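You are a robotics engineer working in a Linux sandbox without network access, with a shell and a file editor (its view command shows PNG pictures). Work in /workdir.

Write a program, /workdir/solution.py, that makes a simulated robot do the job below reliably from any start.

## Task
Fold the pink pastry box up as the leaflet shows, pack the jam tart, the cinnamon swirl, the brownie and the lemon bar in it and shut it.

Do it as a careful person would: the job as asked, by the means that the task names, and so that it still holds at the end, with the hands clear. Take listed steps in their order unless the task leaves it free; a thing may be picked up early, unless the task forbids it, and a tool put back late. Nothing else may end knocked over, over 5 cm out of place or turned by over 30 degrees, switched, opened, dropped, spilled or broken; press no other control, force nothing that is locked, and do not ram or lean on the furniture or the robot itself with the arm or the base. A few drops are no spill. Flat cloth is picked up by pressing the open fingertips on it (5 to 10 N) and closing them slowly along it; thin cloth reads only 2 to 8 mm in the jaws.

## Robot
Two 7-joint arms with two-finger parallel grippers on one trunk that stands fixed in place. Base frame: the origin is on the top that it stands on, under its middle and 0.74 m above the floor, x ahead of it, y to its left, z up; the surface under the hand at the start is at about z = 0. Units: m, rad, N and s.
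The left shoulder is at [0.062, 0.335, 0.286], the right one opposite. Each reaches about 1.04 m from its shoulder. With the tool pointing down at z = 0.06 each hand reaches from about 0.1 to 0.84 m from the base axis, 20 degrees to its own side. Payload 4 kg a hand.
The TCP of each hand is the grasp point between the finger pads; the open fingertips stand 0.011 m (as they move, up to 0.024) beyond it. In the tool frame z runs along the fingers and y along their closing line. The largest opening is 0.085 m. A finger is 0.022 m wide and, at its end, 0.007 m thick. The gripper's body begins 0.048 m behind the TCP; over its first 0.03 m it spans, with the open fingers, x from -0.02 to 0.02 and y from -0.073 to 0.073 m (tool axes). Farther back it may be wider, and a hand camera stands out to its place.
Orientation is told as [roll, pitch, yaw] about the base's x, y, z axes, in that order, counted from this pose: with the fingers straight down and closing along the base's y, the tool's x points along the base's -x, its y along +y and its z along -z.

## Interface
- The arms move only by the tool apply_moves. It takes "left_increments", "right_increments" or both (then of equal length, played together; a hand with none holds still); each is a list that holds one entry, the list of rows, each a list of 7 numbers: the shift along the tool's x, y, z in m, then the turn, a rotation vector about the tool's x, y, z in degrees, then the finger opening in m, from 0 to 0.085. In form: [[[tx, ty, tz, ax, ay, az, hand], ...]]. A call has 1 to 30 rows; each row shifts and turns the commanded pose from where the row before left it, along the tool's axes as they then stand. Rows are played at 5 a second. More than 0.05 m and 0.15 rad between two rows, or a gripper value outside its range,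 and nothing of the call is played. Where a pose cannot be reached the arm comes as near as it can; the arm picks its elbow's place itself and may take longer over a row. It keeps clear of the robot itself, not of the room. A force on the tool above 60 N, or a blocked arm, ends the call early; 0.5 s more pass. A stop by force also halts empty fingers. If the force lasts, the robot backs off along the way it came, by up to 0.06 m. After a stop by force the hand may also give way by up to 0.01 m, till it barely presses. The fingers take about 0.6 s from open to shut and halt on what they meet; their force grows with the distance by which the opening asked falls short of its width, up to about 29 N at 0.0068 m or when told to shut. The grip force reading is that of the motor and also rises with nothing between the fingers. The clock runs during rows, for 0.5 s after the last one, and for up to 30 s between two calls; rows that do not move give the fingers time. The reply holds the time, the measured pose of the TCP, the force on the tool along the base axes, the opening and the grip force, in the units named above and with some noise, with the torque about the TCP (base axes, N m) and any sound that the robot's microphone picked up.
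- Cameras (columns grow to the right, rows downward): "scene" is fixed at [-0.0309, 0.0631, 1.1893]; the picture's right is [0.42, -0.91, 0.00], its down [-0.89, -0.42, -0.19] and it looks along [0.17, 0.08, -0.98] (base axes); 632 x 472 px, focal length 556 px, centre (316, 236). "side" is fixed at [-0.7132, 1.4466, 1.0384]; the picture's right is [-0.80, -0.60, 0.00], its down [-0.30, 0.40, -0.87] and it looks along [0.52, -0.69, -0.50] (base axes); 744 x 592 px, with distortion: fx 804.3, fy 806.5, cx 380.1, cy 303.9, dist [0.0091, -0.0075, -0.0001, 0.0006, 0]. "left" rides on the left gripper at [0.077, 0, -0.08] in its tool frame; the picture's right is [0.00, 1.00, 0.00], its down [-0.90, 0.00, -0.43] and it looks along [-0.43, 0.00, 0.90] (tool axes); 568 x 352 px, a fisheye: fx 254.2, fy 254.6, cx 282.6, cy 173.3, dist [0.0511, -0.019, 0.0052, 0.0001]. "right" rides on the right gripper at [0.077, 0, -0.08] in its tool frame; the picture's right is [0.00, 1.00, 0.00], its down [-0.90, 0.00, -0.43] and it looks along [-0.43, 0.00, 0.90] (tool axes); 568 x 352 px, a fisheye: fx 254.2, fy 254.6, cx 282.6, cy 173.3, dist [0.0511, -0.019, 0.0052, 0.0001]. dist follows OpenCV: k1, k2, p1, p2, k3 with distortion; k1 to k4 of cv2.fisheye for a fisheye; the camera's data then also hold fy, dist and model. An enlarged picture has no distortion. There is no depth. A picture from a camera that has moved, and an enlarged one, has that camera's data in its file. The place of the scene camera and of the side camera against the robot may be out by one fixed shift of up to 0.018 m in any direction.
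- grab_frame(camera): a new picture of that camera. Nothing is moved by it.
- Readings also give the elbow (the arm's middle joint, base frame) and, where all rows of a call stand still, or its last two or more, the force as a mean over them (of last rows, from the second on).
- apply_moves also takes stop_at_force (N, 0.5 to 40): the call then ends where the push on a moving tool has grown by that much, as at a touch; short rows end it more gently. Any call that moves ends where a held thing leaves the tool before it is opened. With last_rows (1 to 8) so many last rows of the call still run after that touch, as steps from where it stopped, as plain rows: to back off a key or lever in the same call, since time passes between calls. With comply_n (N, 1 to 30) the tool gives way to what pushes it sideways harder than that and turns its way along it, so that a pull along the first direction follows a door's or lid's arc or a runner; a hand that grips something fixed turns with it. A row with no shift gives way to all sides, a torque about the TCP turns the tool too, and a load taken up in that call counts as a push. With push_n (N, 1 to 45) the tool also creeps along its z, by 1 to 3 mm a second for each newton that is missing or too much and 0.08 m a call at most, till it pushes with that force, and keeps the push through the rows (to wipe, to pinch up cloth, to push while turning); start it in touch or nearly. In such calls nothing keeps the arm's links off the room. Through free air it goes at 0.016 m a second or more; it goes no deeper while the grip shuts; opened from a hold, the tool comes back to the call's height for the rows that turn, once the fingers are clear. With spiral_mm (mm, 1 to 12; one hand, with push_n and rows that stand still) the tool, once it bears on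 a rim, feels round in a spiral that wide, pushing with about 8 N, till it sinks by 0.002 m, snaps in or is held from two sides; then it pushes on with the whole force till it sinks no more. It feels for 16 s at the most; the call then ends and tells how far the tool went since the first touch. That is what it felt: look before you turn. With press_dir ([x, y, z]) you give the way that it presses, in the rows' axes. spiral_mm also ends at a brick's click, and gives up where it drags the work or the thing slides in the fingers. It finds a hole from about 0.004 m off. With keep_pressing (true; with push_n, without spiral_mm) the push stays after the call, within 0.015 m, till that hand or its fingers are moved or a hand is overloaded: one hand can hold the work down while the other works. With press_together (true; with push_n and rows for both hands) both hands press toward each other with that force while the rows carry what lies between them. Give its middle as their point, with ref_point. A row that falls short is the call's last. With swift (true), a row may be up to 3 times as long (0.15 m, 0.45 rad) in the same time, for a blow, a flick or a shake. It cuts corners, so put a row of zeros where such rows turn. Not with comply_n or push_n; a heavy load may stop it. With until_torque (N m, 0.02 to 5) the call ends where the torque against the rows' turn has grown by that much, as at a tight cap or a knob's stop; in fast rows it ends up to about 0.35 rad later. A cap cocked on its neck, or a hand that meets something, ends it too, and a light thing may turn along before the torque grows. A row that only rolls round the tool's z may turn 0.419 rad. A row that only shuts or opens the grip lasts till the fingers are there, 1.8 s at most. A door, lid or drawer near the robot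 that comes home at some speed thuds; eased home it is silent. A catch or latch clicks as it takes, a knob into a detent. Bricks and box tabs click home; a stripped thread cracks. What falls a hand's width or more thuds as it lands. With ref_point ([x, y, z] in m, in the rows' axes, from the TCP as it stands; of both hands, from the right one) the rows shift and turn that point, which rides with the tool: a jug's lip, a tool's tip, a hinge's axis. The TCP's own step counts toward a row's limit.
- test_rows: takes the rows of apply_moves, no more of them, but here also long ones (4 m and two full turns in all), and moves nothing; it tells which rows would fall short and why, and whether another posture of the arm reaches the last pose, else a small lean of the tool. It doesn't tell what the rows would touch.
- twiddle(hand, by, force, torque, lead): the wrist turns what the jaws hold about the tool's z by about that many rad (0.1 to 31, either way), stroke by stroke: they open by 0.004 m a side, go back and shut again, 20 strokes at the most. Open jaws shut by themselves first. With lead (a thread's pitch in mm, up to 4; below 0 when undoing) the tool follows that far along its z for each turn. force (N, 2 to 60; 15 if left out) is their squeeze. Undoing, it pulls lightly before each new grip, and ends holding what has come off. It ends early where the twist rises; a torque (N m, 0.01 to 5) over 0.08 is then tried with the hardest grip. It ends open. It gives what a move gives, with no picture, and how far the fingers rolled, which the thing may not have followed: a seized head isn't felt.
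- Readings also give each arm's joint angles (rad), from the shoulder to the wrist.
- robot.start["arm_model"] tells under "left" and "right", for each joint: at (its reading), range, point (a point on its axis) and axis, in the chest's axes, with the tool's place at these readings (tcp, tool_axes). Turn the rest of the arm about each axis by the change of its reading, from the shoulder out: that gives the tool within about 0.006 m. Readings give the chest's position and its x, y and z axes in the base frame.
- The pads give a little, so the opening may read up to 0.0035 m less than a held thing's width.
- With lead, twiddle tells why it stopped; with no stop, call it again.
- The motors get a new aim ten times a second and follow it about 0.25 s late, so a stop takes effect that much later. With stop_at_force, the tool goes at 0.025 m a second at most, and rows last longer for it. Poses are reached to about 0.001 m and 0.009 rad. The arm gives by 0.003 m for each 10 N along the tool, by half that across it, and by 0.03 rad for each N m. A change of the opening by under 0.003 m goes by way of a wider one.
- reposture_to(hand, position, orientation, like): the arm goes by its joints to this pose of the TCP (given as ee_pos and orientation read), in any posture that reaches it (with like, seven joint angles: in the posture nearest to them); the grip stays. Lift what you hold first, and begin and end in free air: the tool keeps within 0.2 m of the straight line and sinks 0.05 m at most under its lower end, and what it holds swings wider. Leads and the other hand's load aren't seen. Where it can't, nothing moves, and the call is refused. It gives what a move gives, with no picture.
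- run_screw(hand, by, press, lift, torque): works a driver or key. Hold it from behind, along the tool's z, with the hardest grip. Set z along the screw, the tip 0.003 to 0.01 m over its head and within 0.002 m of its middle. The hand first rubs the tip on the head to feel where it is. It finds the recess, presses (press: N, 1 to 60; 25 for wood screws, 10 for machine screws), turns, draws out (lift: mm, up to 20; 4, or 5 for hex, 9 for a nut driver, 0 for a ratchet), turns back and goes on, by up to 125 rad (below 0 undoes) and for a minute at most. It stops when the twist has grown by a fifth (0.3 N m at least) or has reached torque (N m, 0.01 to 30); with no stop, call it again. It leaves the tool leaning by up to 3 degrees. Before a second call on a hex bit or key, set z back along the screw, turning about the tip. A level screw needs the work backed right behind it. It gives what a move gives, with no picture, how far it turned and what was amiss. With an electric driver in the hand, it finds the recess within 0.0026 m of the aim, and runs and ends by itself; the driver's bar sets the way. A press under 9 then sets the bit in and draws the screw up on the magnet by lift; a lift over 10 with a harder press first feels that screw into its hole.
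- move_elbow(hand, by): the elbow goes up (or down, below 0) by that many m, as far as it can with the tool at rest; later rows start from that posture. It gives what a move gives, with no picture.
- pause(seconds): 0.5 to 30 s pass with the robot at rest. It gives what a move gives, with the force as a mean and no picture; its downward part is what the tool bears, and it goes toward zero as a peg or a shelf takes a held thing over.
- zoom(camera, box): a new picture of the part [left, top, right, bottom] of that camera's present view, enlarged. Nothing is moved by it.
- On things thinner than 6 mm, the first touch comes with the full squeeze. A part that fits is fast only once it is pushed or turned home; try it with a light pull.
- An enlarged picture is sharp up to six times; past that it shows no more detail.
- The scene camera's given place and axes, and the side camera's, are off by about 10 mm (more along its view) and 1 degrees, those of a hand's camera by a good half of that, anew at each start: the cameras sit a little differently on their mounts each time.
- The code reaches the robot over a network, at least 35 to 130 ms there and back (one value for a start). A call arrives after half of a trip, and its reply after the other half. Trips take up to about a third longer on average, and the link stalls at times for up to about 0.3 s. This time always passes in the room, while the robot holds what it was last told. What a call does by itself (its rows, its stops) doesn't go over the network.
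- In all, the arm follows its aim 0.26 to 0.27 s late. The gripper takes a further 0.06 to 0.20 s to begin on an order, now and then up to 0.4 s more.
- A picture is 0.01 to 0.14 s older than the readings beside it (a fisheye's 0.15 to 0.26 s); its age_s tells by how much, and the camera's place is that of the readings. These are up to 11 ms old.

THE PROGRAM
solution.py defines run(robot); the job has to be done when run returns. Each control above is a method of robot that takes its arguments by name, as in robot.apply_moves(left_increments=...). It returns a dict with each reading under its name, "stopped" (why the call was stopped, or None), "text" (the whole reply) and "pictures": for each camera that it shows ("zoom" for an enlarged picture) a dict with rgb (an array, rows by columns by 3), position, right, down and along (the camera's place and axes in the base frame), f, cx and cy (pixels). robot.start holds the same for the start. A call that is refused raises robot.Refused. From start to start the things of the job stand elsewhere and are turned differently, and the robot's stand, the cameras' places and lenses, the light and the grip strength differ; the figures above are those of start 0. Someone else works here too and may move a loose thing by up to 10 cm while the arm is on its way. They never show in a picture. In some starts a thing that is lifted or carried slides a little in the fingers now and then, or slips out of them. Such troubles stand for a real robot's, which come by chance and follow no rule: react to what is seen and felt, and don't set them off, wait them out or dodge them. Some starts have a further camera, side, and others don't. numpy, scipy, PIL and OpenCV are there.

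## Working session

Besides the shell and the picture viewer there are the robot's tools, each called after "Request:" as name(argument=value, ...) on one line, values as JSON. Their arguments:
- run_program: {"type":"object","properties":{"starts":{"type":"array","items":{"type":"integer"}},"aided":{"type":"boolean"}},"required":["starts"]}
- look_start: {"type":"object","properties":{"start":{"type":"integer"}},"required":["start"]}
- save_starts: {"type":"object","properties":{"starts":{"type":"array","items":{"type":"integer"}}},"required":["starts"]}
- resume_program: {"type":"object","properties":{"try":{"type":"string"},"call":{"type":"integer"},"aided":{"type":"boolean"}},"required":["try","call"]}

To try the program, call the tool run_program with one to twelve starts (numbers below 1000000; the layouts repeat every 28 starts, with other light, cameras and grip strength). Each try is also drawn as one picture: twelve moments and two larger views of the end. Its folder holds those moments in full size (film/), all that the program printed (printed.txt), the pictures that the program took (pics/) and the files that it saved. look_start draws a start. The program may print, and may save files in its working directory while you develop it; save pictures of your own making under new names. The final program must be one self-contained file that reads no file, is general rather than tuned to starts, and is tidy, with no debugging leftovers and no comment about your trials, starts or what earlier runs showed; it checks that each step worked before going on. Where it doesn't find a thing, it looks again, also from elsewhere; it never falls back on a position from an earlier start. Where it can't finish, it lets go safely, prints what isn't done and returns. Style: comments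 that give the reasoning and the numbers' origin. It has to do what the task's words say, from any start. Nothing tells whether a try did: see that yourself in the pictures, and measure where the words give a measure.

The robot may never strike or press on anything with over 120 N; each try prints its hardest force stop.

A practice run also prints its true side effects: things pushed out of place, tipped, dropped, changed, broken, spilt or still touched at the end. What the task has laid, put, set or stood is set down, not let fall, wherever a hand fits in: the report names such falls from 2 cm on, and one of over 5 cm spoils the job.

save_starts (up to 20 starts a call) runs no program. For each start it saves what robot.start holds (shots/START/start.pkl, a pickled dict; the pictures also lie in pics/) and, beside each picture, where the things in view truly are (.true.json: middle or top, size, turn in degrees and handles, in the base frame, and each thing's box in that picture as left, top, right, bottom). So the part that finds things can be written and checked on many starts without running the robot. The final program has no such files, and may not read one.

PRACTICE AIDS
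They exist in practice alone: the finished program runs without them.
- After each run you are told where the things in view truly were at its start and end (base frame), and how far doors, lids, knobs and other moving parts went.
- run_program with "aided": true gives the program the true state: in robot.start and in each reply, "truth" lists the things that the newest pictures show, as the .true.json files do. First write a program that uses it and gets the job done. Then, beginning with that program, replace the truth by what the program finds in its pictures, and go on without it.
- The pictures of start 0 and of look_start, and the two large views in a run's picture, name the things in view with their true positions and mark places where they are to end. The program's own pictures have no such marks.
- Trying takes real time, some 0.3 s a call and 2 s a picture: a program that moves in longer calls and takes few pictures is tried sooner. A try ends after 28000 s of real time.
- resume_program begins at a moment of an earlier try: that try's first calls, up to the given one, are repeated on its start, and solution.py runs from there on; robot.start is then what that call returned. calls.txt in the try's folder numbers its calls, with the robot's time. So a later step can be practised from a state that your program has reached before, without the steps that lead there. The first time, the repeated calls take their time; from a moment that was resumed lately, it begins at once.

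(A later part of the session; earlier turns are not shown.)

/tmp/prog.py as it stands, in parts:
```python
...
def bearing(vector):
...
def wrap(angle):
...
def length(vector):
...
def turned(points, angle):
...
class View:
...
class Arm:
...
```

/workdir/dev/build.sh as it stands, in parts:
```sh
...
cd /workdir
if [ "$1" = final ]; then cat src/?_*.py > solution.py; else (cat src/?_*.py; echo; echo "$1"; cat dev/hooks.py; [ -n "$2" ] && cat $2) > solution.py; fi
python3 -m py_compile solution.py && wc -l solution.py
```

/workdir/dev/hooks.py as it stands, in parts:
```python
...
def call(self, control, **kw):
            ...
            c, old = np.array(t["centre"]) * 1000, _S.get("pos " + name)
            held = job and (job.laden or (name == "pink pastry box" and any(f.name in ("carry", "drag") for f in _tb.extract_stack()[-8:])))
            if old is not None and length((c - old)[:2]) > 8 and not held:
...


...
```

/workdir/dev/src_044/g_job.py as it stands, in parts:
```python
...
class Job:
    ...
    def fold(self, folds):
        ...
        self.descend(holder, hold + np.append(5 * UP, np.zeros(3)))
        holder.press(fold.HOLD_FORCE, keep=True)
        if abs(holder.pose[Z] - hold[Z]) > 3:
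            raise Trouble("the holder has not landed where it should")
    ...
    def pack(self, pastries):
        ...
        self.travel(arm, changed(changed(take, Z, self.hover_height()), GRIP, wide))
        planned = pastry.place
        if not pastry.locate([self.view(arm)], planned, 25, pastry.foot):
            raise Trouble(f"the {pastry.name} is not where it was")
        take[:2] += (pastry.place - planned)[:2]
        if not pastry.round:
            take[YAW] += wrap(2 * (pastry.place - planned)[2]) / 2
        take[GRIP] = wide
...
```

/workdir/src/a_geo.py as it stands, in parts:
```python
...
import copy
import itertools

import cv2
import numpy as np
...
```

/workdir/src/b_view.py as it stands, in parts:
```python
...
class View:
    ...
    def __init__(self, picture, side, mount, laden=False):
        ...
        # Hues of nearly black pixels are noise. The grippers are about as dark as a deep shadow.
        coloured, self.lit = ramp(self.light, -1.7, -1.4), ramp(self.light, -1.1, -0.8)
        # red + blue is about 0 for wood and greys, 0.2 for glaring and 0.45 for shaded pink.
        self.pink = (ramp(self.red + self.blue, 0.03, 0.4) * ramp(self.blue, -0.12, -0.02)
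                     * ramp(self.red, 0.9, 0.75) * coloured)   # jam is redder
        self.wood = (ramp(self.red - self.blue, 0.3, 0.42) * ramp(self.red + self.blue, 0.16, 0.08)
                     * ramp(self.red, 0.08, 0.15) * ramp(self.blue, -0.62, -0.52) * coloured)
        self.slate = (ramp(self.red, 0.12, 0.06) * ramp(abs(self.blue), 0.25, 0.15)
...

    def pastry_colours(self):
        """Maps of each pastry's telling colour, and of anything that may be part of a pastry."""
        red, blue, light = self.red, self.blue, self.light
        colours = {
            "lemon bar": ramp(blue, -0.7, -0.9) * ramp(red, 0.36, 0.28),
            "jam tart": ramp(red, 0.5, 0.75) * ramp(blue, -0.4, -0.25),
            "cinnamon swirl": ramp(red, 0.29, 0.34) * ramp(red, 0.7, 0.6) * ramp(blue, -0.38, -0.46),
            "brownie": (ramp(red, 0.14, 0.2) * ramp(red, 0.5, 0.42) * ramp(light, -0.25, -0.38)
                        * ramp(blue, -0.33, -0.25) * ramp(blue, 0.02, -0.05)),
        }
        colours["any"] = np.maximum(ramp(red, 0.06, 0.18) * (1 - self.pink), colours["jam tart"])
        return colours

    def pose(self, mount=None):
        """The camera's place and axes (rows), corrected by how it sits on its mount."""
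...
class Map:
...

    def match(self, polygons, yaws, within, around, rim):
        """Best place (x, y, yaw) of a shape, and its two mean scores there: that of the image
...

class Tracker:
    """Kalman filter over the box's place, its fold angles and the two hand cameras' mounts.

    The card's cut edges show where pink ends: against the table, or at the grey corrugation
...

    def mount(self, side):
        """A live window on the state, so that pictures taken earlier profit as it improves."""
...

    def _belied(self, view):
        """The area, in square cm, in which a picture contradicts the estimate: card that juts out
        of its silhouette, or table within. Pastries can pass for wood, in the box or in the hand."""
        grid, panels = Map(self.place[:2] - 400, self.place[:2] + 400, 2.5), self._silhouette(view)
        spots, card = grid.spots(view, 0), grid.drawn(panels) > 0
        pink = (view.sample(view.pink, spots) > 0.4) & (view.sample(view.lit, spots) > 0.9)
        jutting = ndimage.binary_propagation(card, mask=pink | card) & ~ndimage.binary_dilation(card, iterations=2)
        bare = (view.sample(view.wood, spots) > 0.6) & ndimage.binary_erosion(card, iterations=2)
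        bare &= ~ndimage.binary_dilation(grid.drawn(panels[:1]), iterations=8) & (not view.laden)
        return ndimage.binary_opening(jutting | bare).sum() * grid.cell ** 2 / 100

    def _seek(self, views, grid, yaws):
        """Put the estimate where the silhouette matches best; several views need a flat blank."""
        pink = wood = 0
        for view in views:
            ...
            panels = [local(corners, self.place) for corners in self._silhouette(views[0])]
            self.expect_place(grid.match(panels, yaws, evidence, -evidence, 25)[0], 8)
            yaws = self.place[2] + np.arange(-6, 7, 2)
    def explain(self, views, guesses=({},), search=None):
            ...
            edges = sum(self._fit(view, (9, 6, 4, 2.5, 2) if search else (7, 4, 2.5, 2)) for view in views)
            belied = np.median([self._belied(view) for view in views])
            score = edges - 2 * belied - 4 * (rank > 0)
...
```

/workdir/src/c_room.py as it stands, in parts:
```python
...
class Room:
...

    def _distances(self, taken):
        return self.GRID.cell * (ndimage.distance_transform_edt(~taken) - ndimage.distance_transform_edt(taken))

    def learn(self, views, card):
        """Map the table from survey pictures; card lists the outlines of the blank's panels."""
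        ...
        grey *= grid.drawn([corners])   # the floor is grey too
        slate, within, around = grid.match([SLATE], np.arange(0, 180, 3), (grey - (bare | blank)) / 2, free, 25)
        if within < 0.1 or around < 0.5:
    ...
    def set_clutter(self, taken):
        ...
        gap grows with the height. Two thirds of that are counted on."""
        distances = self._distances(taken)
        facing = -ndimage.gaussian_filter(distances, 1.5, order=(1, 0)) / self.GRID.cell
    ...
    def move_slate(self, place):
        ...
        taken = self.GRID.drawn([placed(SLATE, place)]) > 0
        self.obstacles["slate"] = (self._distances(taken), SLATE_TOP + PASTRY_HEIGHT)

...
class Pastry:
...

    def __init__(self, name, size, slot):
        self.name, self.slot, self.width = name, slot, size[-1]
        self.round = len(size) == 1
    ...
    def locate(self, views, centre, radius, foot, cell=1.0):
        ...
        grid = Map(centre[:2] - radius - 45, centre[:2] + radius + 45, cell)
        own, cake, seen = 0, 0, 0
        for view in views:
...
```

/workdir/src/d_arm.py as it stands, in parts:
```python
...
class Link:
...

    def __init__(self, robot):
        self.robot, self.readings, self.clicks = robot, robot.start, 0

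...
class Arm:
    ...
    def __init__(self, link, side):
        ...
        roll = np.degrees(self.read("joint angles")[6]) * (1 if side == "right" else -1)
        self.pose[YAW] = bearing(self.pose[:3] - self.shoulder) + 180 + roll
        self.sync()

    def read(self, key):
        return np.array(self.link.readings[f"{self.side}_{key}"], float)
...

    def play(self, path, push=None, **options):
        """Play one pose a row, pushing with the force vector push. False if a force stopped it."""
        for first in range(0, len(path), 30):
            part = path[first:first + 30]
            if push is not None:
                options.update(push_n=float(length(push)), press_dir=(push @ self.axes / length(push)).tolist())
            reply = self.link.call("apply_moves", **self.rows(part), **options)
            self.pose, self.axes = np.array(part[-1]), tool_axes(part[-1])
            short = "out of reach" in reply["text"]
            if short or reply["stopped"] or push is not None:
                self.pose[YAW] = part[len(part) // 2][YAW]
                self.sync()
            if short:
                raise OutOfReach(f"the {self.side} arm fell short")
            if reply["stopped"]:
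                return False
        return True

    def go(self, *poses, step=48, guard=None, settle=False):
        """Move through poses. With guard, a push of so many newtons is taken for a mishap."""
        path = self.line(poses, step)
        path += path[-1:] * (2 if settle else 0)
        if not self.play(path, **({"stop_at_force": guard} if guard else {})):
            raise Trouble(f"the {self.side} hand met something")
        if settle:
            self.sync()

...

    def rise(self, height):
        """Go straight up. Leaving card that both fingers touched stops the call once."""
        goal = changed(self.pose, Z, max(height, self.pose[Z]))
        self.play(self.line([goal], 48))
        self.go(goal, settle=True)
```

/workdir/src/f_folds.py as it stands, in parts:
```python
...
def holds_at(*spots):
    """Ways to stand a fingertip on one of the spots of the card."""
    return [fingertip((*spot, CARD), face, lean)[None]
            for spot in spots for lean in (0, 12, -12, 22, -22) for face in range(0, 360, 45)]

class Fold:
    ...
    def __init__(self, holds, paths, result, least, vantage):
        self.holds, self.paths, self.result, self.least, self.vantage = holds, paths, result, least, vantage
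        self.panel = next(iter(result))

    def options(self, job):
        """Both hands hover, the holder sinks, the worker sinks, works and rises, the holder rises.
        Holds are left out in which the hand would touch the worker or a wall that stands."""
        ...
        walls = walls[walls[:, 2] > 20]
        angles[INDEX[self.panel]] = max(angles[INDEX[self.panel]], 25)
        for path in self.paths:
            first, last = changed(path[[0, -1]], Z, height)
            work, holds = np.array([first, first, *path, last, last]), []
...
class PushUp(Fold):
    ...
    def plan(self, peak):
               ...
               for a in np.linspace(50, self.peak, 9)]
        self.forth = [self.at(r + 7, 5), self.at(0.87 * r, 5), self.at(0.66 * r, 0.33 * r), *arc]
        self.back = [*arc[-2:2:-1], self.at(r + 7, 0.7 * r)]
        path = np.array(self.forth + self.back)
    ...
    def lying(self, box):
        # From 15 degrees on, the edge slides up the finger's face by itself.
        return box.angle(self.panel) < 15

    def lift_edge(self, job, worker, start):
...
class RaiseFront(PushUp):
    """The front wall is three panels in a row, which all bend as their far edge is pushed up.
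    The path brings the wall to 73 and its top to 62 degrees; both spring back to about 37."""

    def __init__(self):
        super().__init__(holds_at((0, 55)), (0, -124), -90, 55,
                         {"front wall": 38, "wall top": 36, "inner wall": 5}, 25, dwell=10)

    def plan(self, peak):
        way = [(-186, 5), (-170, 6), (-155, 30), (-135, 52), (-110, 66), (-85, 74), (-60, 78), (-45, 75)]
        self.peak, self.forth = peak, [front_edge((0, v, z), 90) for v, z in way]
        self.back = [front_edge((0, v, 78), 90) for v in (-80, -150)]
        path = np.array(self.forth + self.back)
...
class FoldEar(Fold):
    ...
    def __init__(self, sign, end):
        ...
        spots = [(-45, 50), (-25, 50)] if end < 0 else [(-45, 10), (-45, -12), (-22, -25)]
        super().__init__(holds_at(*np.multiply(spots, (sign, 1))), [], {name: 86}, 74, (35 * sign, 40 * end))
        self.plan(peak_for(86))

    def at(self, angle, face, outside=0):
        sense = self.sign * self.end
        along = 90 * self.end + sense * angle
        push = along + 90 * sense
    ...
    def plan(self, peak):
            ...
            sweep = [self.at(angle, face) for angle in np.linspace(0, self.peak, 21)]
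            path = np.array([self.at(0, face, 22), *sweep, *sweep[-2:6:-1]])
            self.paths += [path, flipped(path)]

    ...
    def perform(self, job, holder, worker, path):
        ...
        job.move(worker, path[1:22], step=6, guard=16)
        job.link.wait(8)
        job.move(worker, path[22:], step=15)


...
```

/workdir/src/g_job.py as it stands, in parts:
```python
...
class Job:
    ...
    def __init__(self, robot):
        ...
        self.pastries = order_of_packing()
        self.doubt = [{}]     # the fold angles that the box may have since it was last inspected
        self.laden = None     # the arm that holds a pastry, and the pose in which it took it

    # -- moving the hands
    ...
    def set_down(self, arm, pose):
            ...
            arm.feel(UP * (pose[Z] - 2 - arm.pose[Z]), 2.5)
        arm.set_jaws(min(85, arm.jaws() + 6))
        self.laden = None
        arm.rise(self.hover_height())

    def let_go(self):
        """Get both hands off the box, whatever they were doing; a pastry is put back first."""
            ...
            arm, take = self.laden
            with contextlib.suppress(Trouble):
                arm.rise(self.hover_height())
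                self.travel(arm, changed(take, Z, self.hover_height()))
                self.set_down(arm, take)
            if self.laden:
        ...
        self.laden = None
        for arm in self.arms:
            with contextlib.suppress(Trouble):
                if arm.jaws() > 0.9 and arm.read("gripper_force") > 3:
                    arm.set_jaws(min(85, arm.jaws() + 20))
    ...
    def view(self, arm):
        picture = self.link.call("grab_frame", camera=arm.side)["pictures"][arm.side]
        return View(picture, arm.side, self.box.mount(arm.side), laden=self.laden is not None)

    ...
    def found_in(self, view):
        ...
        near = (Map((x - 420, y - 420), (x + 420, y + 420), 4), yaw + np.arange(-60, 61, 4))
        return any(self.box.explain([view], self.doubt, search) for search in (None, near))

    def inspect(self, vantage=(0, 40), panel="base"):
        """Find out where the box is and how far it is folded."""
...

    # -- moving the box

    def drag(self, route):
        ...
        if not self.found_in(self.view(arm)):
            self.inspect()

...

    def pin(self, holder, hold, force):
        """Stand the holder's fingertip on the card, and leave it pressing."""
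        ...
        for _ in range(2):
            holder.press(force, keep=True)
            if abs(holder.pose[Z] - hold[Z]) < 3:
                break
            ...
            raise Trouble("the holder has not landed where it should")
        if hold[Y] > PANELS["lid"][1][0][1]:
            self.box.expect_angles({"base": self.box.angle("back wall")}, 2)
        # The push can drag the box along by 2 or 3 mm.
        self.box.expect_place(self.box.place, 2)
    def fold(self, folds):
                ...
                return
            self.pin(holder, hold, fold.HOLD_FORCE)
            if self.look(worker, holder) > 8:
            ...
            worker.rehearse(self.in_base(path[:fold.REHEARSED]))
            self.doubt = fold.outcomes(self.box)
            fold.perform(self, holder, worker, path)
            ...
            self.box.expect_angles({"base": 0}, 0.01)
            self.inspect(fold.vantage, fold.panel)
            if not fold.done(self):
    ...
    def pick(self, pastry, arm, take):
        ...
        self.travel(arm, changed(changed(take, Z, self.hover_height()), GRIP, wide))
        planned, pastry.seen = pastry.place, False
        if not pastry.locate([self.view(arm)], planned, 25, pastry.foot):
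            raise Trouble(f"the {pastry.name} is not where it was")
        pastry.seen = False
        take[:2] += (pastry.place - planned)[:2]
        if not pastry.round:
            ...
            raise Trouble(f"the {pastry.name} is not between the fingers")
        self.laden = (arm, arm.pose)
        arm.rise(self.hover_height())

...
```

View /tmp/v.png

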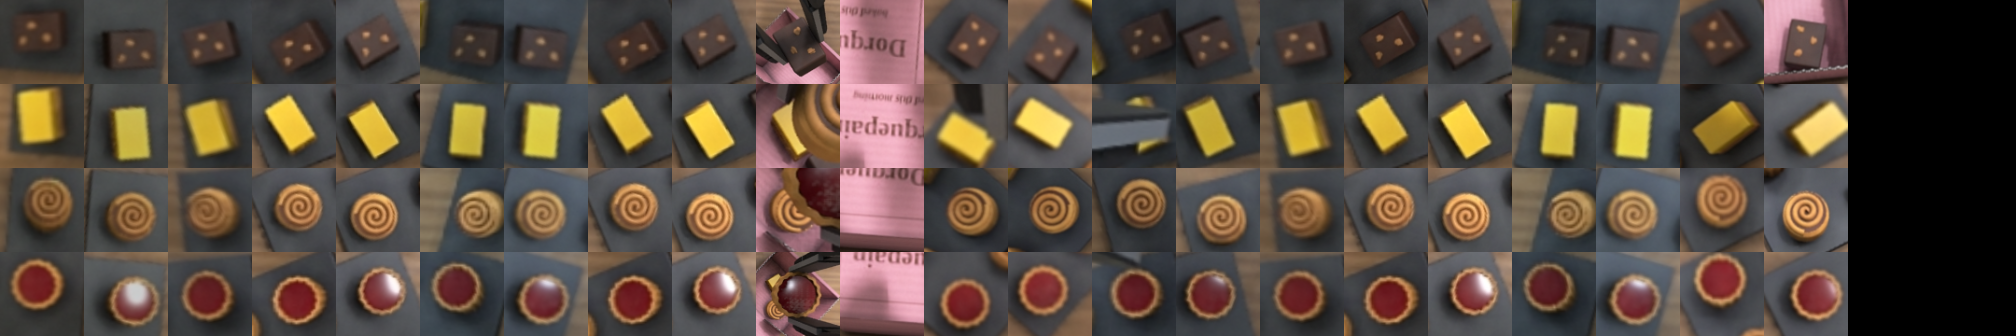

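```bash
cd /workdir && python3 - <<'EOF'
def sub(p,*pairs):
    s=open(p).read()
    for a,b in pairs:
        assert s.count(a)==1,(p,s.count(a),a[:60])
        s=s.replace(a,b)
    open(p,'w').write(s)
def between(p,a,b,new):
    s=open(p).read();i=s.index(a);j=s.index(b,i) if b else len(s)
    open(p,'w').write(s[:i]+new+s[j:])
open('dev/ed.py','w').write('''def sub(p,*pairs):
    s=open(p).read()
    for a,b in pairs:
        assert s.count(a)==1,(p,s.count(a),a[:60])
        s=s.replace(a,b)
    open(p,'w').write(s)
def between(p,a,b,new):
    s=open(p).read();i=s.index(a);j=s.index(b,i) if b else len(s)
    open(p,'w').write(s[:i]+new+s[j:])
''')
p='src/b_view.py'
between(p,"    def pastry_colours(self):","    def pose(self",'''    def pastry_colours(self):
        """Maps of the pastries' colours. Crust has the hue of the wood, but a stronger one."""
        red, blue = self.red, self.blue
        lemon = ramp(-blue - 1.5 * red, 0.2, 0.45)
        jam = ramp(red + blue, 0.45, 0.65) * ramp(red, 0.6, 0.75)
        crust = ramp(red - blue, 0.64, 0.78) * ramp(blue, -0.25, -0.35) * (1 - lemon)
        chocolate = (ramp(red, 0.08, 0.16) * ramp(red, 0.6, 0.5) * ramp(red + blue, -0.05, 0.02)
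                     * ramp(blue, -0.02, -0.08) * ramp(self.light, 0.1, -0.1))
        cake = np.max([lemon, jam, crust, chocolate], 0)
        # Glossy jam may glare in any shade from red to white, so it is told by what it is not.
        filling = 1 - np.max([lemon, crust, self.slate, self.wood], 0)
        return {"lemon": lemon, "crust": crust, "chocolate": chocolate, "filling": filling, "cake": cake}

''')
between(p,"    def match(self, polygons","\n\nclass Tracker",'''    def match(self, polygons, yaws, bands):
        """Best place (x, y, yaw) of a shape, and its scores there. Each band (image, inner, outer)
        scores the image's mean between those distances from the outline, which are negative inside."""
        half = self.cell * np.ceil((max(length(p[:, :2]).max() for p in polygons) + bands[-1][2]) / self.cell)
        stamp = Map((-half, -half), (half + self.cell / 2,) * 2, self.cell)
        best = (-np.inf,)
        for yaw in yaws:
            depth = stamp.distances(stamp.drawn([turned(p, yaw) for p in polygons]) > 0)
            masks = [(inner <= depth) & (depth <= outer) for _, inner, outer in bands]
            scores = np.array([cv2.filter2D(np.float32(band[0]), -1, mask / mask.sum(), borderType=cv2.BORDER_CONSTANT)
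                               for band, mask in zip(bands, masks)])
            # Smoothing picks the middle where the best score is a plateau.
            total = ndimage.gaussian_filter(scores.sum(0), 2 / self.cell)
            at = np.unravel_index(total.argmax(), total.shape)
            if total[at] > best[0]:
                best = (total[at], np.append(self.xy[at], yaw), scores[:, at[0], at[1]])
        return best[1:]
''')
sub(p,("    def match(self, polygons",'''    def distances(self, taken):
        """How far each cell is from the border of the taken ones; below 0 inside."""
        return self.cell * (ndimage.distance_transform_edt(~taken) - ndimage.distance_transform_edt(taken))

    def match(self, polygons'''),
("grid.match(panels, yaws, evidence, -evidence, 25)[0]","grid.match(panels, yaws, [(evidence, -np.inf, 0), (-evidence, 0, 25)])[0]"),
('''    def mount(self, side):''','''    def spread(self, name):
        """The standard deviation of a fold's angle."""
        return np.sqrt(self.cover.diagonal()[self.FOLDS][INDEX[name]])

    def mount(self, side):'''),
("belied = np.median([self._belied(view) for view in views])","belied = np.median([self._belied(view) for view in views if view.pose()[0][2] > 170] or [0])"),
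)
between(p,"    def _belied(self, view):","    def _seek(",'''    def _belied(self, view):
        """The area, in square cm, in which a picture contradicts the estimate: card that juts out
        of its silhouette, or table within. Pastries can pass for wood, in the box or in the hand.
        Only steep rays count, for flat ones magnify, and meet the pink drawings on the leaflet."""
        grid, panels, eye = Map(self.place[:2] - 400, self.place[:2] + 400, 2.5), self._silhouette(view), view.pose()[0]
        spots, card = grid.spots(view, 0), grid.drawn(panels) > 0
        plain = (view.sample(view.lit, spots) > 0.9) & (length(grid.xy - eye[:2]) < 1.2 * eye[2])
        pink = plain & (view.sample(view.pink, spots) > 0.4)
        jutting = ndimage.binary_propagation(card, mask=pink | card) & ~ndimage.binary_dilation(card, iterations=2)
        bare = plain & (view.sample(view.wood, spots) > 0.6) & ndimage.binary_erosion(card, iterations=2)
        bare &= ~ndimage.binary_dilation(grid.drawn(panels[:1]), iterations=8) & (not view.laden)
        return ndimage.binary_opening(jutting | bare).sum() * grid.cell ** 2 / 100

''')
p='src/c_room.py'
sub(p,('''    def _distances(self, taken):
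        return self.GRID.cell * (ndimage.distance_transform_edt(~taken) - ndimage.distance_transform_edt(taken))

''',''),
("distances = self._distances(taken)","distances = self.GRID.distances(taken)"),
("(self._distances(taken), SLATE_TOP","(self.GRID.distances(taken), SLATE_TOP"),
("slate, within, around = grid.match([SLATE], np.arange(0, 180, 3), (grey - (bare | blank)) / 2, free, 25)",
 "bands = [((grey - (bare | blank)) / 2, -np.inf, 0), (free, 0, 25)]\n        slate, (within, around) = grid.match([SLATE], np.arange(0, 180, 3), bands)"),
("def __init__(self, name, size, slot):\n        self.name, self.slot, self.width = name, slot, size[-1]","def __init__(self, name, size, core, rim, slot):\n        self.name, self.core, self.rim, self.slot, self.width = name, core, rim, slot, size[-1]"),
)
between(p,"        own, cake, seen = 0, 0, 0",None,'''        sums, seen = 0, 0
        for view in views:
            spots = grid.spots(view, foot + PASTRY_HEIGHT / 2)
            colours = view.pastry_colours()
            weight = view.sample(view.coloured, spots)
            sums = sums + weight * [view.sample(colours[key], spots) for key in (self.core, self.rim, "cake")]
            seen = seen + weight
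        core, rim, cake = sums / (seen + 0.05)
        yaws = [0] if self.round else np.arange(0, 180, 3 * cell)
        place, scores = grid.match([self.outline], yaws, [(core, -np.inf, -10), (rim, -6, 0), (-cake, 0, 8)])
        found = scores[0] > 0.6 and scores[1] + scores[2] > 0.25
        self.scores = scores
        if found:
            self.place, self.foot, self.seen = place, foot, True
        return found


def order_of_packing():
    return [Pastry("brownie", (50, 40), "chocolate", "cake", (-43, -12, -15)),
            Pastry("lemon bar", (54, 34), "lemon", "cake", (15, -15, -15)),
            Pastry("cinnamon swirl", (50,), "crust", "cake", (-25, 34, 100)),
            Pastry("jam tart", (51,), "filling", "crust", (34, 29, 43))]
''')
p='src/b_view.py'
sub(p,("coloured, self.lit = ramp","self.coloured, self.lit = ramp"),("* ramp(self.red, 0.9, 0.75) * coloured)","* ramp(self.red, 0.9, 0.75) * self.coloured)"),("-0.52) * coloured)","-0.52) * self.coloured)"))
EOF
cat > dev/ploc.py <<'EOF'
exec(open('/workdir/dev/lib.py').read())
np.set_printoptions(precision=2)
res={};bad=[]
for run in sorted(sum([glob.glob('runs/'+a) for a in sys.argv[1:]],[])):
    run=run[5:]
    rs=records(run)
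    last=None
    for i,r in enumerate(rs):
        if 'things' not in r or len(r['state'])!=len(Tracker().state) or i<6: continue
        b,v=None,None
        for p in order_of_packing():
            t=r['things'].get(p.name)
            if not t or t['centre'][2]<0.014 or t['centre'][2]>0.02: continue
            c=np.array(t['centre'])*1000;eye=1000*np.array(r['picture']['position'])
            if length((c-eye)[:2])>0.75*eye[2]: continue
            if v is None: b,v=tracker(r)
            s=v.pixel(c+[[30,0,0],[-30,0,0],[0,30,0],[0,-30,0]])
            if not v.inside(s).all() or (s[:,1]>215).any(): continue
            ok=p.locate([v],c,150,SLATE_TOP,cell=2)
            sc=p.scores
            if ok: p.locate([v],p.place,25,SLATE_TOP)
            e=None if not ok else np.append(turned((p.place[:2]-c[:2]),-bearing(c-eye)),0 if p.round else wrap(2*(p.place[2]-t['yaw']))/2)
            res.setdefault(p.name,[]).append([*(e if ok else [np.nan]*3),*sc])
            if not ok or length(e[:2])>4 or abs(e[2])>6: print(run,r['n'],p.name,ok,e,sc)
for k,a in res.items():
    a=np.array(a);print(k,len(a),'mean',np.nanmean(a,0),'sd',np.nanstd(a,0)[:3],'min',a.min(0)[3:])
EOF
python3 dev/ploc.py '045*' '044*' '036*'
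```

```text
044_start4 330 jam tart True [ 5.49 -3.14  0.  ] [ 0.95  0.83 -0.18]
044_start4 334 jam tart True [ 5.49 -3.14  0.  ] [ 0.95  0.82 -0.16]
044_start4 357 jam tart True [ 5.47 -3.17  0.  ] [ 0.95  0.83 -0.19]
044_start4 361 jam tart True [ 4.79 -1.75  0.  ] [ 0.94  0.65 -0.1 ]
044_start4 365 jam tart True [ 4.79 -1.75  0.  ] [ 0.93  0.64 -0.1 ]
045_start8 133 lemon bar True [ 5.84  1.72 -1.  ] [ 0.95  0.95 -0.38]
045_start8 204 lemon bar True [ 7.4  1.8 -1. ] [ 0.95  0.94 -0.34]
045_start8 243 lemon bar True [ 6.36  2.13 -1.  ] [ 0.95  0.94 -0.31]
045_start8 509 jam tart True [ 4.77 -1.49  0.  ] [ 0.95  0.9  -0.17]
045_start8 527 jam tart True [3.97 2.06 0.  ] [ 0.95  0.85 -0.08]
jam tart 14 mean [ 3.95 -0.75  0.    0.95  0.74 -0.11] sd [1.15 1.67 0.  ] min [ 0.93  0.38 -0.19]
brownie 9 mean [ 1.31 -0.56  0.22  0.79  0.88 -0.14] sd [0.7  0.6  0.42] min [ 0.77  0.85 -0.21]
lemon bar 15 mean [ 2.39 -0.02 -0.93  0.95  0.9  -0.18] sd [2.64 1.36 0.85] min [ 0.94  0.84 -0.38]
cinnamon swirl 13 mean [ 0.02  0.24  0.    0.94  0.88 -0.07] sd [0.86 1.63 0.  ] min [ 0.88  0.83 -0.13]
```

```bash
cd /workdir && python3 - <<'EOF'
exec(open('dev/ed.py').read())
p='src/c_room.py'
between(p,"    def locate(self","        core, rim, cake = ",'''    def locate(self, views, centre, radius, foot, cell=1.0):
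        """Seek it within radius of centre, standing at the height foot. Core and rim show on its
        top. Its sides show too, and stick out alike to either side when seen at half its height."""
        grid = Map(centre[:2] - radius - 45, centre[:2] + radius + 45, cell)
        sums, seen = 0, 0
        for view in views:
            top, half = (grid.spots(view, foot + share * PASTRY_HEIGHT) for share in (1, 0.5))
            colours, weight = view.pastry_colours(), view.sample(view.coloured, half)
            sums = sums + weight * [view.sample(colours[key], spots)
                                    for key, spots in ((self.core, top), (self.rim, top), ("cake", half))]
            seen = seen + weight
''')
EOF
python3 dev/ploc.py '045*' '044*' '036*'
cat > /tmp/t1.py <<'EOF'
exec(open('/workdir/dev/lib.py').read())
np.set_printoptions(precision=2)
for run in ['036_start0','036_start2','045_start4','045_start7','045_start8','045_start13','045_start19']:
    rs=records(run)[:6]
    b=Tracker()
    views=[View(r['picture'],r['side'],b.mount(r['side'])) for r in rs]
    ok=b.explain(views,search=(Room.GRID,np.arange(-180,180,4)))
    room=Room();room.learn(views,[placed(p.corners,b.place) for p in PIECES])
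    out=[]
    for p in order_of_packing():
        f=p.locate(views,room.slate,100,SLATE_TOP,cell=2);t=rs[-1]['things'][p.name]
        out.append(f"{(p.place[:2]-1000*np.array(t['centre'][:2])).round() if f else None} {p.scores}")
    print(run,ok,err(b,rs[-1]['truth']),room.slate,*out)
EOF
python3 /tmp/t1.py
```

```text
044_start4 361 cinnamon swirl True [-5.08 -2.85  0.  ] [ 0.92  0.73 -0.16]
044_start4 365 cinnamon swirl True [-5.08 -2.86  0.  ] [ 0.92  0.73 -0.16]
045_start13 19 cinnamon swirl True [-5.36 -0.53  0.  ] [ 0.95  0.79 -0.2 ]
045_start13 24 cinnamon swirl True [-5.08  0.43  0.  ] [ 0.95  0.77 -0.2 ]
045_start19 67 brownie True [-4.03 -0.88  1.  ] [ 0.81  0.85 -0.21]
045_start4 286 brownie True [-5.57  1.72  3.  ] [ 0.79  0.84 -0.23]
045_start8 133 lemon bar True [-3.54  2.73 -1.  ] [ 0.95  0.9  -0.36]
045_start8 204 lemon bar True [-6.  3.  2.] [ 0.95  0.91 -0.35]
045_start8 243 lemon bar True [-5.66  2.82 -1.  ] [ 0.95  0.9  -0.31]
045_start8 488 cinnamon swirl True [-5.04  0.79  0.  ] [ 0.89  0.71 -0.17]
045_start8 493 cinnamon swirl True [-5.04  0.78  0.  ] [ 0.89  0.72 -0.18]
jam tart 14 mean [-0.48 -0.83  0.    0.95  0.67 -0.16] sd [0.61 1.71 0.  ] min [ 0.95  0.33 -0.27]
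brownie 9 mean [-2.81 -0.52 -1.11  0.79  0.82 -0.2 ] sd [1.48 0.95 2.51] min [ 0.76  0.71 -0.28]
lemon bar 15 mean [-2.24  0.22 -0.53  0.95  0.84 -0.2 ] sd [1.85 1.62 1.45] min [ 0.93  0.72 -0.38]
cinnamon swirl 13 mean [-2.94  0.12  0.    0.94  0.76 -0.13] sd [2.27 1.49 0.  ] min [ 0.89  0.7  -0.2 ]
036_start0 True [-0.79  2.38 -0.39]  [ 255 -195   87] [0. 0.] [ 0.62  0.59 -0.11] [1. 1.] [ 0.85  0.82 -0.27] [2. 1.] [ 0.78  0.53 -0.13] [ 0. -1.] [ 0.91  0.42 -0.11]
036_start2 True [0.97 0.6  0.32]  [ 210 -650   93] [1. 7.] [ 0.66  0.6  -0.23] [3. 7.] [ 0.74  0.69 -0.3 ] [5. 7.] [ 0.74  0.55 -0.21] None [ 0.82  0.37 -0.16]
045_start4 True [0.34 0.42 0.1 ]  [ 275 -255  114] [0. 0.] [ 0.63  0.65 -0.15] [0. 0.] [ 0.84  0.82 -0.29] [2. 2.] [ 0.78  0.5  -0.12] [-1.  0.] [ 0.9   0.46 -0.12]
045_start7 True [1.06 0.97 0.19]  [ 325 -220   75] [ 0. -1.] [ 0.74  0.69 -0.14] [1. 0.] [ 0.83  0.78 -0.25] [ 2. -1.] [ 0.79  0.56 -0.11] [ 0. -1.] [ 0.96  0.45 -0.08]
045_start8 True [ 0.57  1.67 -0.45]  [ 250 -215   24] [2. 0.] [ 0.78  0.81 -0.27] [ 1. -1.] [ 0.78  0.69 -0.23] [0. 0.] [ 0.82  0.56 -0.12] [ 0. -1.] [ 0.79  0.48 -0.13]
045_start13 True [-0.24 -0.25 -0.08]  [ 260 -270  141] [2. 1.] [ 0.72  0.71 -0.19] [2. 2.] [ 0.8   0.73 -0.27] [1. 1.] [ 0.79  0.53 -0.14] [1. 1.] [ 0.8   0.58 -0.17]
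045_start19 True [-0.57 -0.35 -0.13]  [ 335 -245  105] [1. 2.] [ 0.7   0.7  -0.16] [0. 0.] [ 0.86  0.85 -0.3 ] [1. 0.] [ 0.89  0.54 -0.11] [0. 2.] [ 0.88  0.45 -0.11]
```

```bash
cd /workdir && python3 - <<'EOF'
exec(open('dev/ed.py').read())
p='src/c_room.py'
between(p,"    def locate(self","        core, rim, cake = ",'''    def locate(self, views, centre, radius, foot, cell=1.0):
        """Seek it within radius of centre, standing at the height foot. Its colours are mostly
        those of its top, but its near side shows too, so it is taken to lie a little lower."""
        grid = Map(centre[:2] - radius - 45, centre[:2] + radius + 45, cell)
        sums, seen = 0, 0
        for view in views:
            spots = grid.spots(view, foot + 0.7 * PASTRY_HEIGHT)
            colours, weight = view.pastry_colours(), view.sample(view.coloured, spots)
            sums = sums + weight * [view.sample(colours[key], spots) for key in (self.core, self.rim, "cake")]
            seen = seen + weight
''')
sub(p,("scores[0] > 0.6 and scores[1] + scores[2] > 0.25","scores[0] > 0.55 and scores[1] + scores[2] > 0.17"))
EOF
python3 dev/ploc.py '045*' '044*' '036*' | tail -8
cat > /tmp/t2.py <<'EOF'
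exec(open('/workdir/dev/lib.py').read())
np.set_printoptions(precision=2)
# false positives: any view, wide search; report finds that are > 15 mm from the truth
n=0;ims=[]
for run in ['045_start4','045_start8','045_start13','045_start2','044_start4']:
    rs=records(run)
    for r in rs[6::3]:
        b,v=tracker(r);eye=v.pose()[0]
        if eye[2]<200: continue
        n+=1
        for p in order_of_packing():
            t=r['things'].get(p.name)
            if t and p.locate([v],eye,200,SLATE_TOP,cell=2) and length(p.place[:2]-1000*np.array(t['centre'][:2]))>15:
                print(run,r['n'],p.name,p.scores,p.place,t['centre'])
                im=v.picture['rgb'][...,::-1].copy();s=v.pixel(np.append(p.place[:2],20));cv2.circle(im,tuple(int(x) for x in s),14,(0,255,0),2);cv2.putText(im,p.name,(5,20),0,.6,(0,255,255),2);ims.append(im)
print(n)
if ims: mont(ims[:12],4)
EOF
python3 /tmp/t2.py
```

```text
044_start4 361 cinnamon swirl True [-2.85 -2.98  0.  ] [ 0.93  0.8  -0.04]
044_start4 365 cinnamon swirl True [-2.85 -2.98  0.  ] [ 0.92  0.81 -0.04]
045_start8 204 lemon bar True [ 3.8  1.6 -1. ] [ 0.95  0.94 -0.34]
045_start8 243 lemon bar True [ 3.53  2.13 -1.  ] [ 0.95  0.93 -0.31]
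jam tart 14 mean [ 1.82 -0.74  0.    0.95  0.73 -0.09] sd [0.78 1.59 0.  ] min [ 0.92  0.37 -0.16]
brownie 9 mean [-0.53 -0.43 -1.11  0.79  0.87 -0.13] sd [0.96 0.62 1.73] min [ 0.76  0.81 -0.19]
lemon bar 15 mean [ 0.61 -0.04 -1.13  0.95  0.89 -0.15] sd [1.75 1.41 0.72] min [ 0.94  0.81 -0.34]
cinnamon swirl 13 mean [-1.62  0.13  0.    0.94  0.85 -0.05] sd [1.39 1.51 0.  ] min [ 0.88  0.78 -0.1 ]
Still running in the background as job /tmp/bash_jobs.1000/4163c2ffa312 (pid 1392).
```

```bash
cd /workdir && python3 - <<'EOF'
exec(open('dev/ed.py').read())
p='src/d_arm.py'
sub(p,('''        self.pose[YAW] = bearing(self.pose[:3] - self.shoulder) + 180 + roll
        self.sync()
''','''        self.pose[YAW] = bearing(self.pose[:3] - self.shoulder) + 180 + roll
        self.took = None   # while it holds a pastry, the pose in which it took it
        self.sync()
'''))
between(p,"    def play(self","    def go(self",'''    def play(self, path, push=None, **options):
        """Play one pose a row, pushing with the force vector push. False if a force stopped it."""
        while path:
            part, path = path[:30], path[30:]
            if push is not None:
                options.update(push_n=float(length(push)), press_dir=(push @ self.axes / length(push)).tolist())
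            reply = self.link.call("apply_moves", **self.rows(part), **options)
            self.pose, self.axes = np.array(part[-1]), tool_axes(part[-1])
            short, stop = "out of reach" in reply["text"], reply["stopped"]
            if short or stop or push is not None:
                self.pose[YAW] = part[len(part) // 2][YAW]
                self.sync()
            if short:
                raise OutOfReach(f"the {self.side} arm fell short")
            emptied = re.search(r"row (\\d+).*left the tool", stop or "")
            if emptied and self.took is not None:
                self.took = None
                raise Trouble(f"the pastry has slipped out of the {self.side} hand")
            if emptied:
                # The robot also says so when both fingertips come off card that they only touched.
                path = self.line([part[max(int(emptied[1]), 1) - 1]], 48) + part[int(emptied[1]):] + path
            elif stop:
                return False
        return True

''')
between(p,"    def rise(self",None,'''    def rise(self, height):
        """Go straight up."""
        self.go(changed(self.pose, Z, max(height, self.pose[Z])), settle=True)
''')
sub('src/a_geo.py',("import itertools\n","import itertools\nimport re\n"))

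p='src/f_folds.py'
sub(p,('''    return [fingertip((*spot, CARD), face, lean)[None]
''','''    return [fingertip((*spot, CARD + FINGER_HALF_WIDTH * abs(heading(lean)[1])), face, lean)[None]
'''),
('''        self.panel = next(iter(result))
''','''        self.panel = next(iter(result))
        # Pressing the lid to the table rears the tray up, by the back wall's angle.
        self.pins_lid = holds[0][0, Y] > PANELS["lid"][1][0][1]
'''),
('''        angles[INDEX[self.panel]] = max(angles[INDEX[self.panel]], 25)
''','''        angles[INDEX[self.panel]] = max(angles[INDEX[self.panel]], 25)
        angles[INDEX["base"]] = self.pins_lid * angles[INDEX["back wall"]]
'''),
('''        self.forth = [self.at(r + 7, 5), self.at(0.87 * r, 5), self.at(0.66 * r, 0.33 * r), *arc]
''','''        # A level push would jam on an edge that is lifted so little, so the finger rises with it.
        self.forth = [self.at(r + 7, 3), *(self.at(a * r, b * r) for a, b in ((0.97, 0.06), (0.83, 0.28), (0.66, 0.45))), *arc]
'''),
('''        # From 15 degrees on, the edge slides up the finger's face by itself.
        return box.angle(self.panel) < 15
''','''        # From 20 degrees on, the finger's path meets the edge well above the finger's end.
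        return box.angle(self.panel) < 20
'''),
('''    """The front wall is three panels in a row, which all bend as their far edge is pushed up.
    The path brings the wall to 73 and its top to 62 degrees; both spring back to about 37."""
''','''    """The front wall is three panels in a row, which all bend as their far edge is pushed up.
    The two creases of its top are only 5 mm apart, and whichever gives first takes nearly all of
    a fold. That must be the outer one, or the inner wall ends up too high for its slots. So the
    path ends with the finger's flat end on the wall's top, which bends that crease alone."""
'''),
('''{"front wall": 38, "wall top": 36, "inner wall": 5}, 25, dwell=10)''','''{"front wall": 46, "wall top": 45, "inner wall": 10}, 30, dwell=8)'''),
('''        way = [(-186, 5), (-170, 6), (-155, 30), (-135, 52), (-110, 66), (-85, 74), (-60, 78), (-45, 75)]
''','''        way = [(-186, 3), (-179, 3), (-172, 13), (-155, 31), (-135, 52), (-110, 66), (-85, 74), (-60, 78),
               (-45, 74), (-46, 66), (-49, 60), (-48, 56.5)]
'''),
("for v in (-80, -150)]","for v in (-55, -150)]"),
('''            path = np.array([self.at(0, face, 22), *sweep, *sweep[-2:6:-1]])
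''','''            path = np.array([self.at(0, face, 22), *sweep, *sweep[-2:6:-1], *(self.nudge if self.end < 0 else [])])
'''),
('''        super().__init__(holds_at(*np.multiply(spots, (sign, 1))), [], {name: 86}, 74, (35 * sign, 40 * end))
''','''        super().__init__(holds_at(*np.multiply(spots, (sign, 1))), [], {name: 86}, 74, (35 * sign, 40 * end))
        # The sweep leaves the side leaning out by some 12 degrees, with the ear's tip raised into
        # the inner wall's way. Pushed upright once, it stays within 5 degrees.
        way = ((100, -95, 15), (108, -62, 30), (108, -45, 36), (81, -45, 36), (100, -45, 36))
        self.nudge = [front_edge((u * sign, v, z), 90 + 90 * sign, 12) for u, v, z in way]
'''),
('''        job.link.wait(8)
        job.move(worker, path[22:], step=15)
''','''        job.link.wait(8)
        job.move(worker, path[22:], step=12)
'''),
)

p='src/g_job.py'
sub(p,('''        self.doubt = [{}]     # the fold angles that the box may have since it was last inspected
        self.laden = None     # the arm that holds a pastry, and the pose in which it took it
''','''        self.doubt = self.NO_DOUBT
'''),
('''    def __init__(self, robot):
        self.link = Link(robot)''','''    # What has been handled since the box was last inspected: the spot from above which it is
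    # best seen, the panel, and the fold angles that may have come of it.
    NO_DOUBT = ((0, 40), "base", [{}])

    def __init__(self, robot):
        self.link = Link(robot)'''),
('''        arm.set_jaws(min(85, arm.jaws() + 6))
        self.laden = None
''','''        arm.took = None
        arm.set_jaws(min(85, arm.jaws() + 6))
'''),
("laden=self.laden is not None)","laden=any(a.took is not None for a in self.arms))"),
("self.box.explain([view], self.doubt, search)","self.box.explain([view], self.doubt[2], search)"),
('''        if hold[Y] > PANELS["lid"][1][0][1]:
            self.box.expect_angles({"base": self.box.angle("back wall")}, 2)
''','''        if fold.pins_lid:
            self.box.expect_angles({"base": self.box.angle("back wall")}, 2)
'''),
("def pin(self, holder, hold, force):","def pin(self, holder, hold, fold):"),
("holder.press(force, keep=True)\n            if abs","holder.press(fold.HOLD_FORCE, keep=True)\n            if abs"),
("self.pin(holder, hold, fold.HOLD_FORCE)","self.pin(holder, hold, fold)"),
("self.doubt = fold.outcomes(self.box)","self.doubt = (fold.vantage, fold.panel, fold.outcomes(self.box))"),
("self.inspect(fold.vantage, fold.panel)","self.inspect()"),
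("        self.laden = (arm, arm.pose)\n","        arm.took = arm.pose\n"),
('''        planned, pastry.seen = pastry.place, False
        if not pastry.locate([self.view(arm)], planned, 25, pastry.foot):
            raise Trouble(f"the {pastry.name} is not where it was")
        pastry.seen = False
''','''        planned = pastry.place
        there = pastry.locate([self.view(arm)], planned, 25, pastry.foot)
        pastry.seen = False
        if not there:
            raise Trouble(f"the {pastry.name} is not where it was")
'''),
)
between(p,"    def let_go(self):","        for arm in self.arms:\n            with contextlib.suppress(Trouble):\n                if arm.jaws() > 0.9",'''    def put_back(self, arm):
        """Return the pastry in a hand to where it was taken, or else lower it where it is."""
        take = arm.took
        with contextlib.suppress(Trouble):
            arm.rise(self.hover_height())
            self.travel(arm, changed(take, Z, self.hover_height()))
            self.set_down(arm, take)
        if arm.took is not None:
            arm.took = None
            arm.feel(UP * (take[Z] - SLATE_TOP - arm.pose[Z]), 4)

    def let_go(self):
        """Get both hands off the box, whatever they were doing."""
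''')
sub(p,('''            with contextlib.suppress(Trouble):
                if arm.jaws() > 0.9 and''','''            with contextlib.suppress(Trouble):
                if arm.took is not None:
                    self.put_back(arm)
                if arm.jaws() > 0.9 and'''))
between(p,"    def inspect(self","    # -- moving the box",'''    def inspect(self):
        """Find out where the box is and how far it is folded."""
        vantage, panel, _ = self.doubt
        self.box.expect_place(self.box.place, 3)
        spot, target = (placed(point, self.box.place) for point in (vantage, PIECES[INDEX[panel]].corners[:2].mean(0)))
        for view in self.views_of(spot, target, self.hover_height() + 30):
            if self.found_in(view) and self.box.spread(panel) < 3:
                self.doubt = self.NO_DOUBT
                return
        raise Trouble("the box is not in sight")

''')
p='dev/hooks.py'
sub(p,("(job.laden or (","(any(a.took is not None for a in job.arms) or ("))
EOF
grep -n "laden" src/*.py dev/mock.py; cat /tmp/bash_jobs.1000/4163c2ffa312/stdout | tail -20
```

```text
src/b_view.py:16:    def __init__(self, picture, side, mount, laden=False):
src/b_view.py:17:        self.picture, self.side, self.mount, self.laden = picture, side, mount, laden
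src/b_view.py:277:        bare &= ~ndimage.binary_dilation(grid.drawn(panels[:1]), iterations=8) & (not view.laden)
src/g_job.py:115:        return View(picture, arm.side, self.box.mount(arm.side), laden=any(a.took is not None for a in self.arms))
045_start13 102 brownie [ 0.86  0.69 -0.34] [333.42  49.25   6.  ] [0.261, -0.33, 0.017]
045_start13 119 brownie [ 0.83  0.71 -0.36] [146.19  52.94 108.  ] [0.261, -0.33, 0.017]
045_start13 145 brownie [ 0.69  0.55 -0.24] [171.7  188.34  96.  ] [0.261, -0.33, 0.017]
045_start13 175 brownie [ 0.63  0.47 -0.18] [422.82  60.3   78.  ] [0.261, -0.33, 0.017]
045_start13 186 brownie [ 0.62  0.6  -0.31] [ 314.93 -207.73    6.  ] [0.261, -0.33, 0.017]
045_start2 89 brownie [ 0.81  0.52 -0.18] [ 191.58 -208.22   84.  ] [0.256, -0.602, 0.017]
045_start2 134 brownie [ 0.57  0.34 -0.14] [ 112.2 -199.3  168. ] [0.256, -0.602, 0.017]
045_start2 144 brownie [ 0.74  0.53 -0.2 ] [246.84 -34.2   90.  ] [0.256, -0.602, 0.017]
045_start2 157 brownie [ 0.92  0.84 -0.51] [227.29 -75.95  96.  ] [0.256, -0.602, 0.017]
045_start2 174 brownie [ 0.68  0.39 -0.08] [302.93 -43.17  36.  ] [0.256, -0.602, 0.017]
045_start2 182 brownie [ 0.57  0.54 -0.23] [109.55  93.24  96.  ] [0.256, -0.602, 0.017]
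045_start2 206 brownie [ 0.92  0.69 -0.38] [257.73 -83.79  54.  ] [0.256, -0.602, 0.017]
044_start4 236 brownie [ 0.65  0.33 -0.1 ] [537.18 337.24 144.  ] [0.302, -0.2, 0.017]
044_start4 334 brownie [ 0.86  0.27 -0.01] [ 289.86 -189.12   36.  ] [0.302, -0.2, 0.017]
044_start4 334 cinnamon swirl [ 0.76  0.55 -0.33] [543.86  26.88   0.  ] [0.25, -0.31, 0.017]
044_start4 393 brownie [ 0.72  0.47 -0.19] [498.98 258.91  12.  ] [0.302, -0.2, 0.017]
044_start4 439 cinnamon swirl [ 0.81  0.66 -0.47] [552.39 -57.63   0.  ] [0.25, -0.31, 0.017]
044_start4 453 cinnamon swirl [ 0.95  0.83 -0.49] [ 491.13 -111.83    0.  ] [0.25, -0.31, 0.017]
044_start4 590 brownie [ 0.67  0.44 -0.13] [ 84.99 156.79  84.  ] [0.177, 0.2, 0.011]
95
```

```bash
cat /tmp/bash_jobs.1000/4163c2ffa312/stdout | head -32 | tail -24
```

```text
045_start4 58 brownie [ 0.58  0.63 -0.21] [198.22  42.19  12.  ] [0.302, -0.2, 0.017]
045_start4 231 brownie [ 0.84  0.4  -0.21] [337.75 -51.16  12.  ] [0.302, -0.2, 0.017]
045_start4 240 brownie [ 0.79  0.45 -0.15] [364.79 138.65 126.  ] [0.302, -0.2, 0.017]
045_start4 414 brownie [ 0.85  0.75 -0.36] [450.87  65.6  114.  ] [0.302, -0.2, 0.017]
045_start8 103 brownie [ 0.59  0.35 -0.18] [314.6  266.46 144.  ] [0.195, -0.19, 0.017]
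045_start8 141 brownie [ 0.61  0.42 -0.18] [144.76 263.73  12.  ] [0.195, -0.19, 0.017]
045_start8 165 cinnamon swirl [ 0.56  0.45 -0.26] [531.84 -13.13   0.  ] [0.309, -0.234, 0.017]
045_start8 216 cinnamon swirl [ 0.82  0.24 -0.04] [ 316.06 -219.51    0.  ] [0.309, -0.234, 0.017]
045_start8 254 cinnamon swirl [ 0.89  0.22 -0.02] [ 310.64 -216.96    0.  ] [0.309, -0.234, 0.017]
045_start8 392 brownie [ 0.83  0.8  -0.36] [462.85 122.05   0.  ] [0.195, -0.191, 0.017]
045_start8 392 cinnamon swirl [ 0.79  0.2  -0.02] [ 326.85 -231.95    0.  ] [0.308, -0.235, 0.017]
045_start8 489 brownie [ 0.79  0.65 -0.27] [281.42  -6.88 132.  ] [0.195, -0.192, 0.017]
045_start8 489 cinnamon swirl [ 0.65  0.23 -0.04] [ 317.42 -220.88    0.  ] [0.308, -0.235, 0.017]
045_start13 102 brownie [ 0.86  0.69 -0.34] [333.42  49.25   6.  ] [0.261, -0.33, 0.017]
045_start13 119 brownie [ 0.83  0.71 -0.36] [146.19  52.94 108.  ] [0.261, -0.33, 0.017]
045_start13 145 brownie [ 0.69  0.55 -0.24] [171.7  188.34  96.  ] [0.261, -0.33, 0.017]
045_start13 175 brownie [ 0.63  0.47 -0.18] [422.82  60.3   78.  ] [0.261, -0.33, 0.017]
045_start13 186 brownie [ 0.62  0.6  -0.31] [ 314.93 -207.73    6.  ] [0.261, -0.33, 0.017]
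045_start2 89 brownie [ 0.81  0.52 -0.18] [ 191.58 -208.22   84.  ] [0.256, -0.602, 0.017]
045_start2 134 brownie [ 0.57  0.34 -0.14] [ 112.2 -199.3  168. ] [0.256, -0.602, 0.017]
045_start2 144 brownie [ 0.74  0.53 -0.2 ] [246.84 -34.2   90.  ] [0.256, -0.602, 0.017]
045_start2 157 brownie [ 0.92  0.84 -0.51] [227.29 -75.95  96.  ] [0.256, -0.602, 0.017]
045_start2 174 brownie [ 0.68  0.39 -0.08] [302.93 -43.17  36.  ] [0.256, -0.602, 0.017]
045_start2 182 brownie [ 0.57  0.54 -0.23] [109.55  93.24  96.  ] [0.256, -0.602, 0.017]
```

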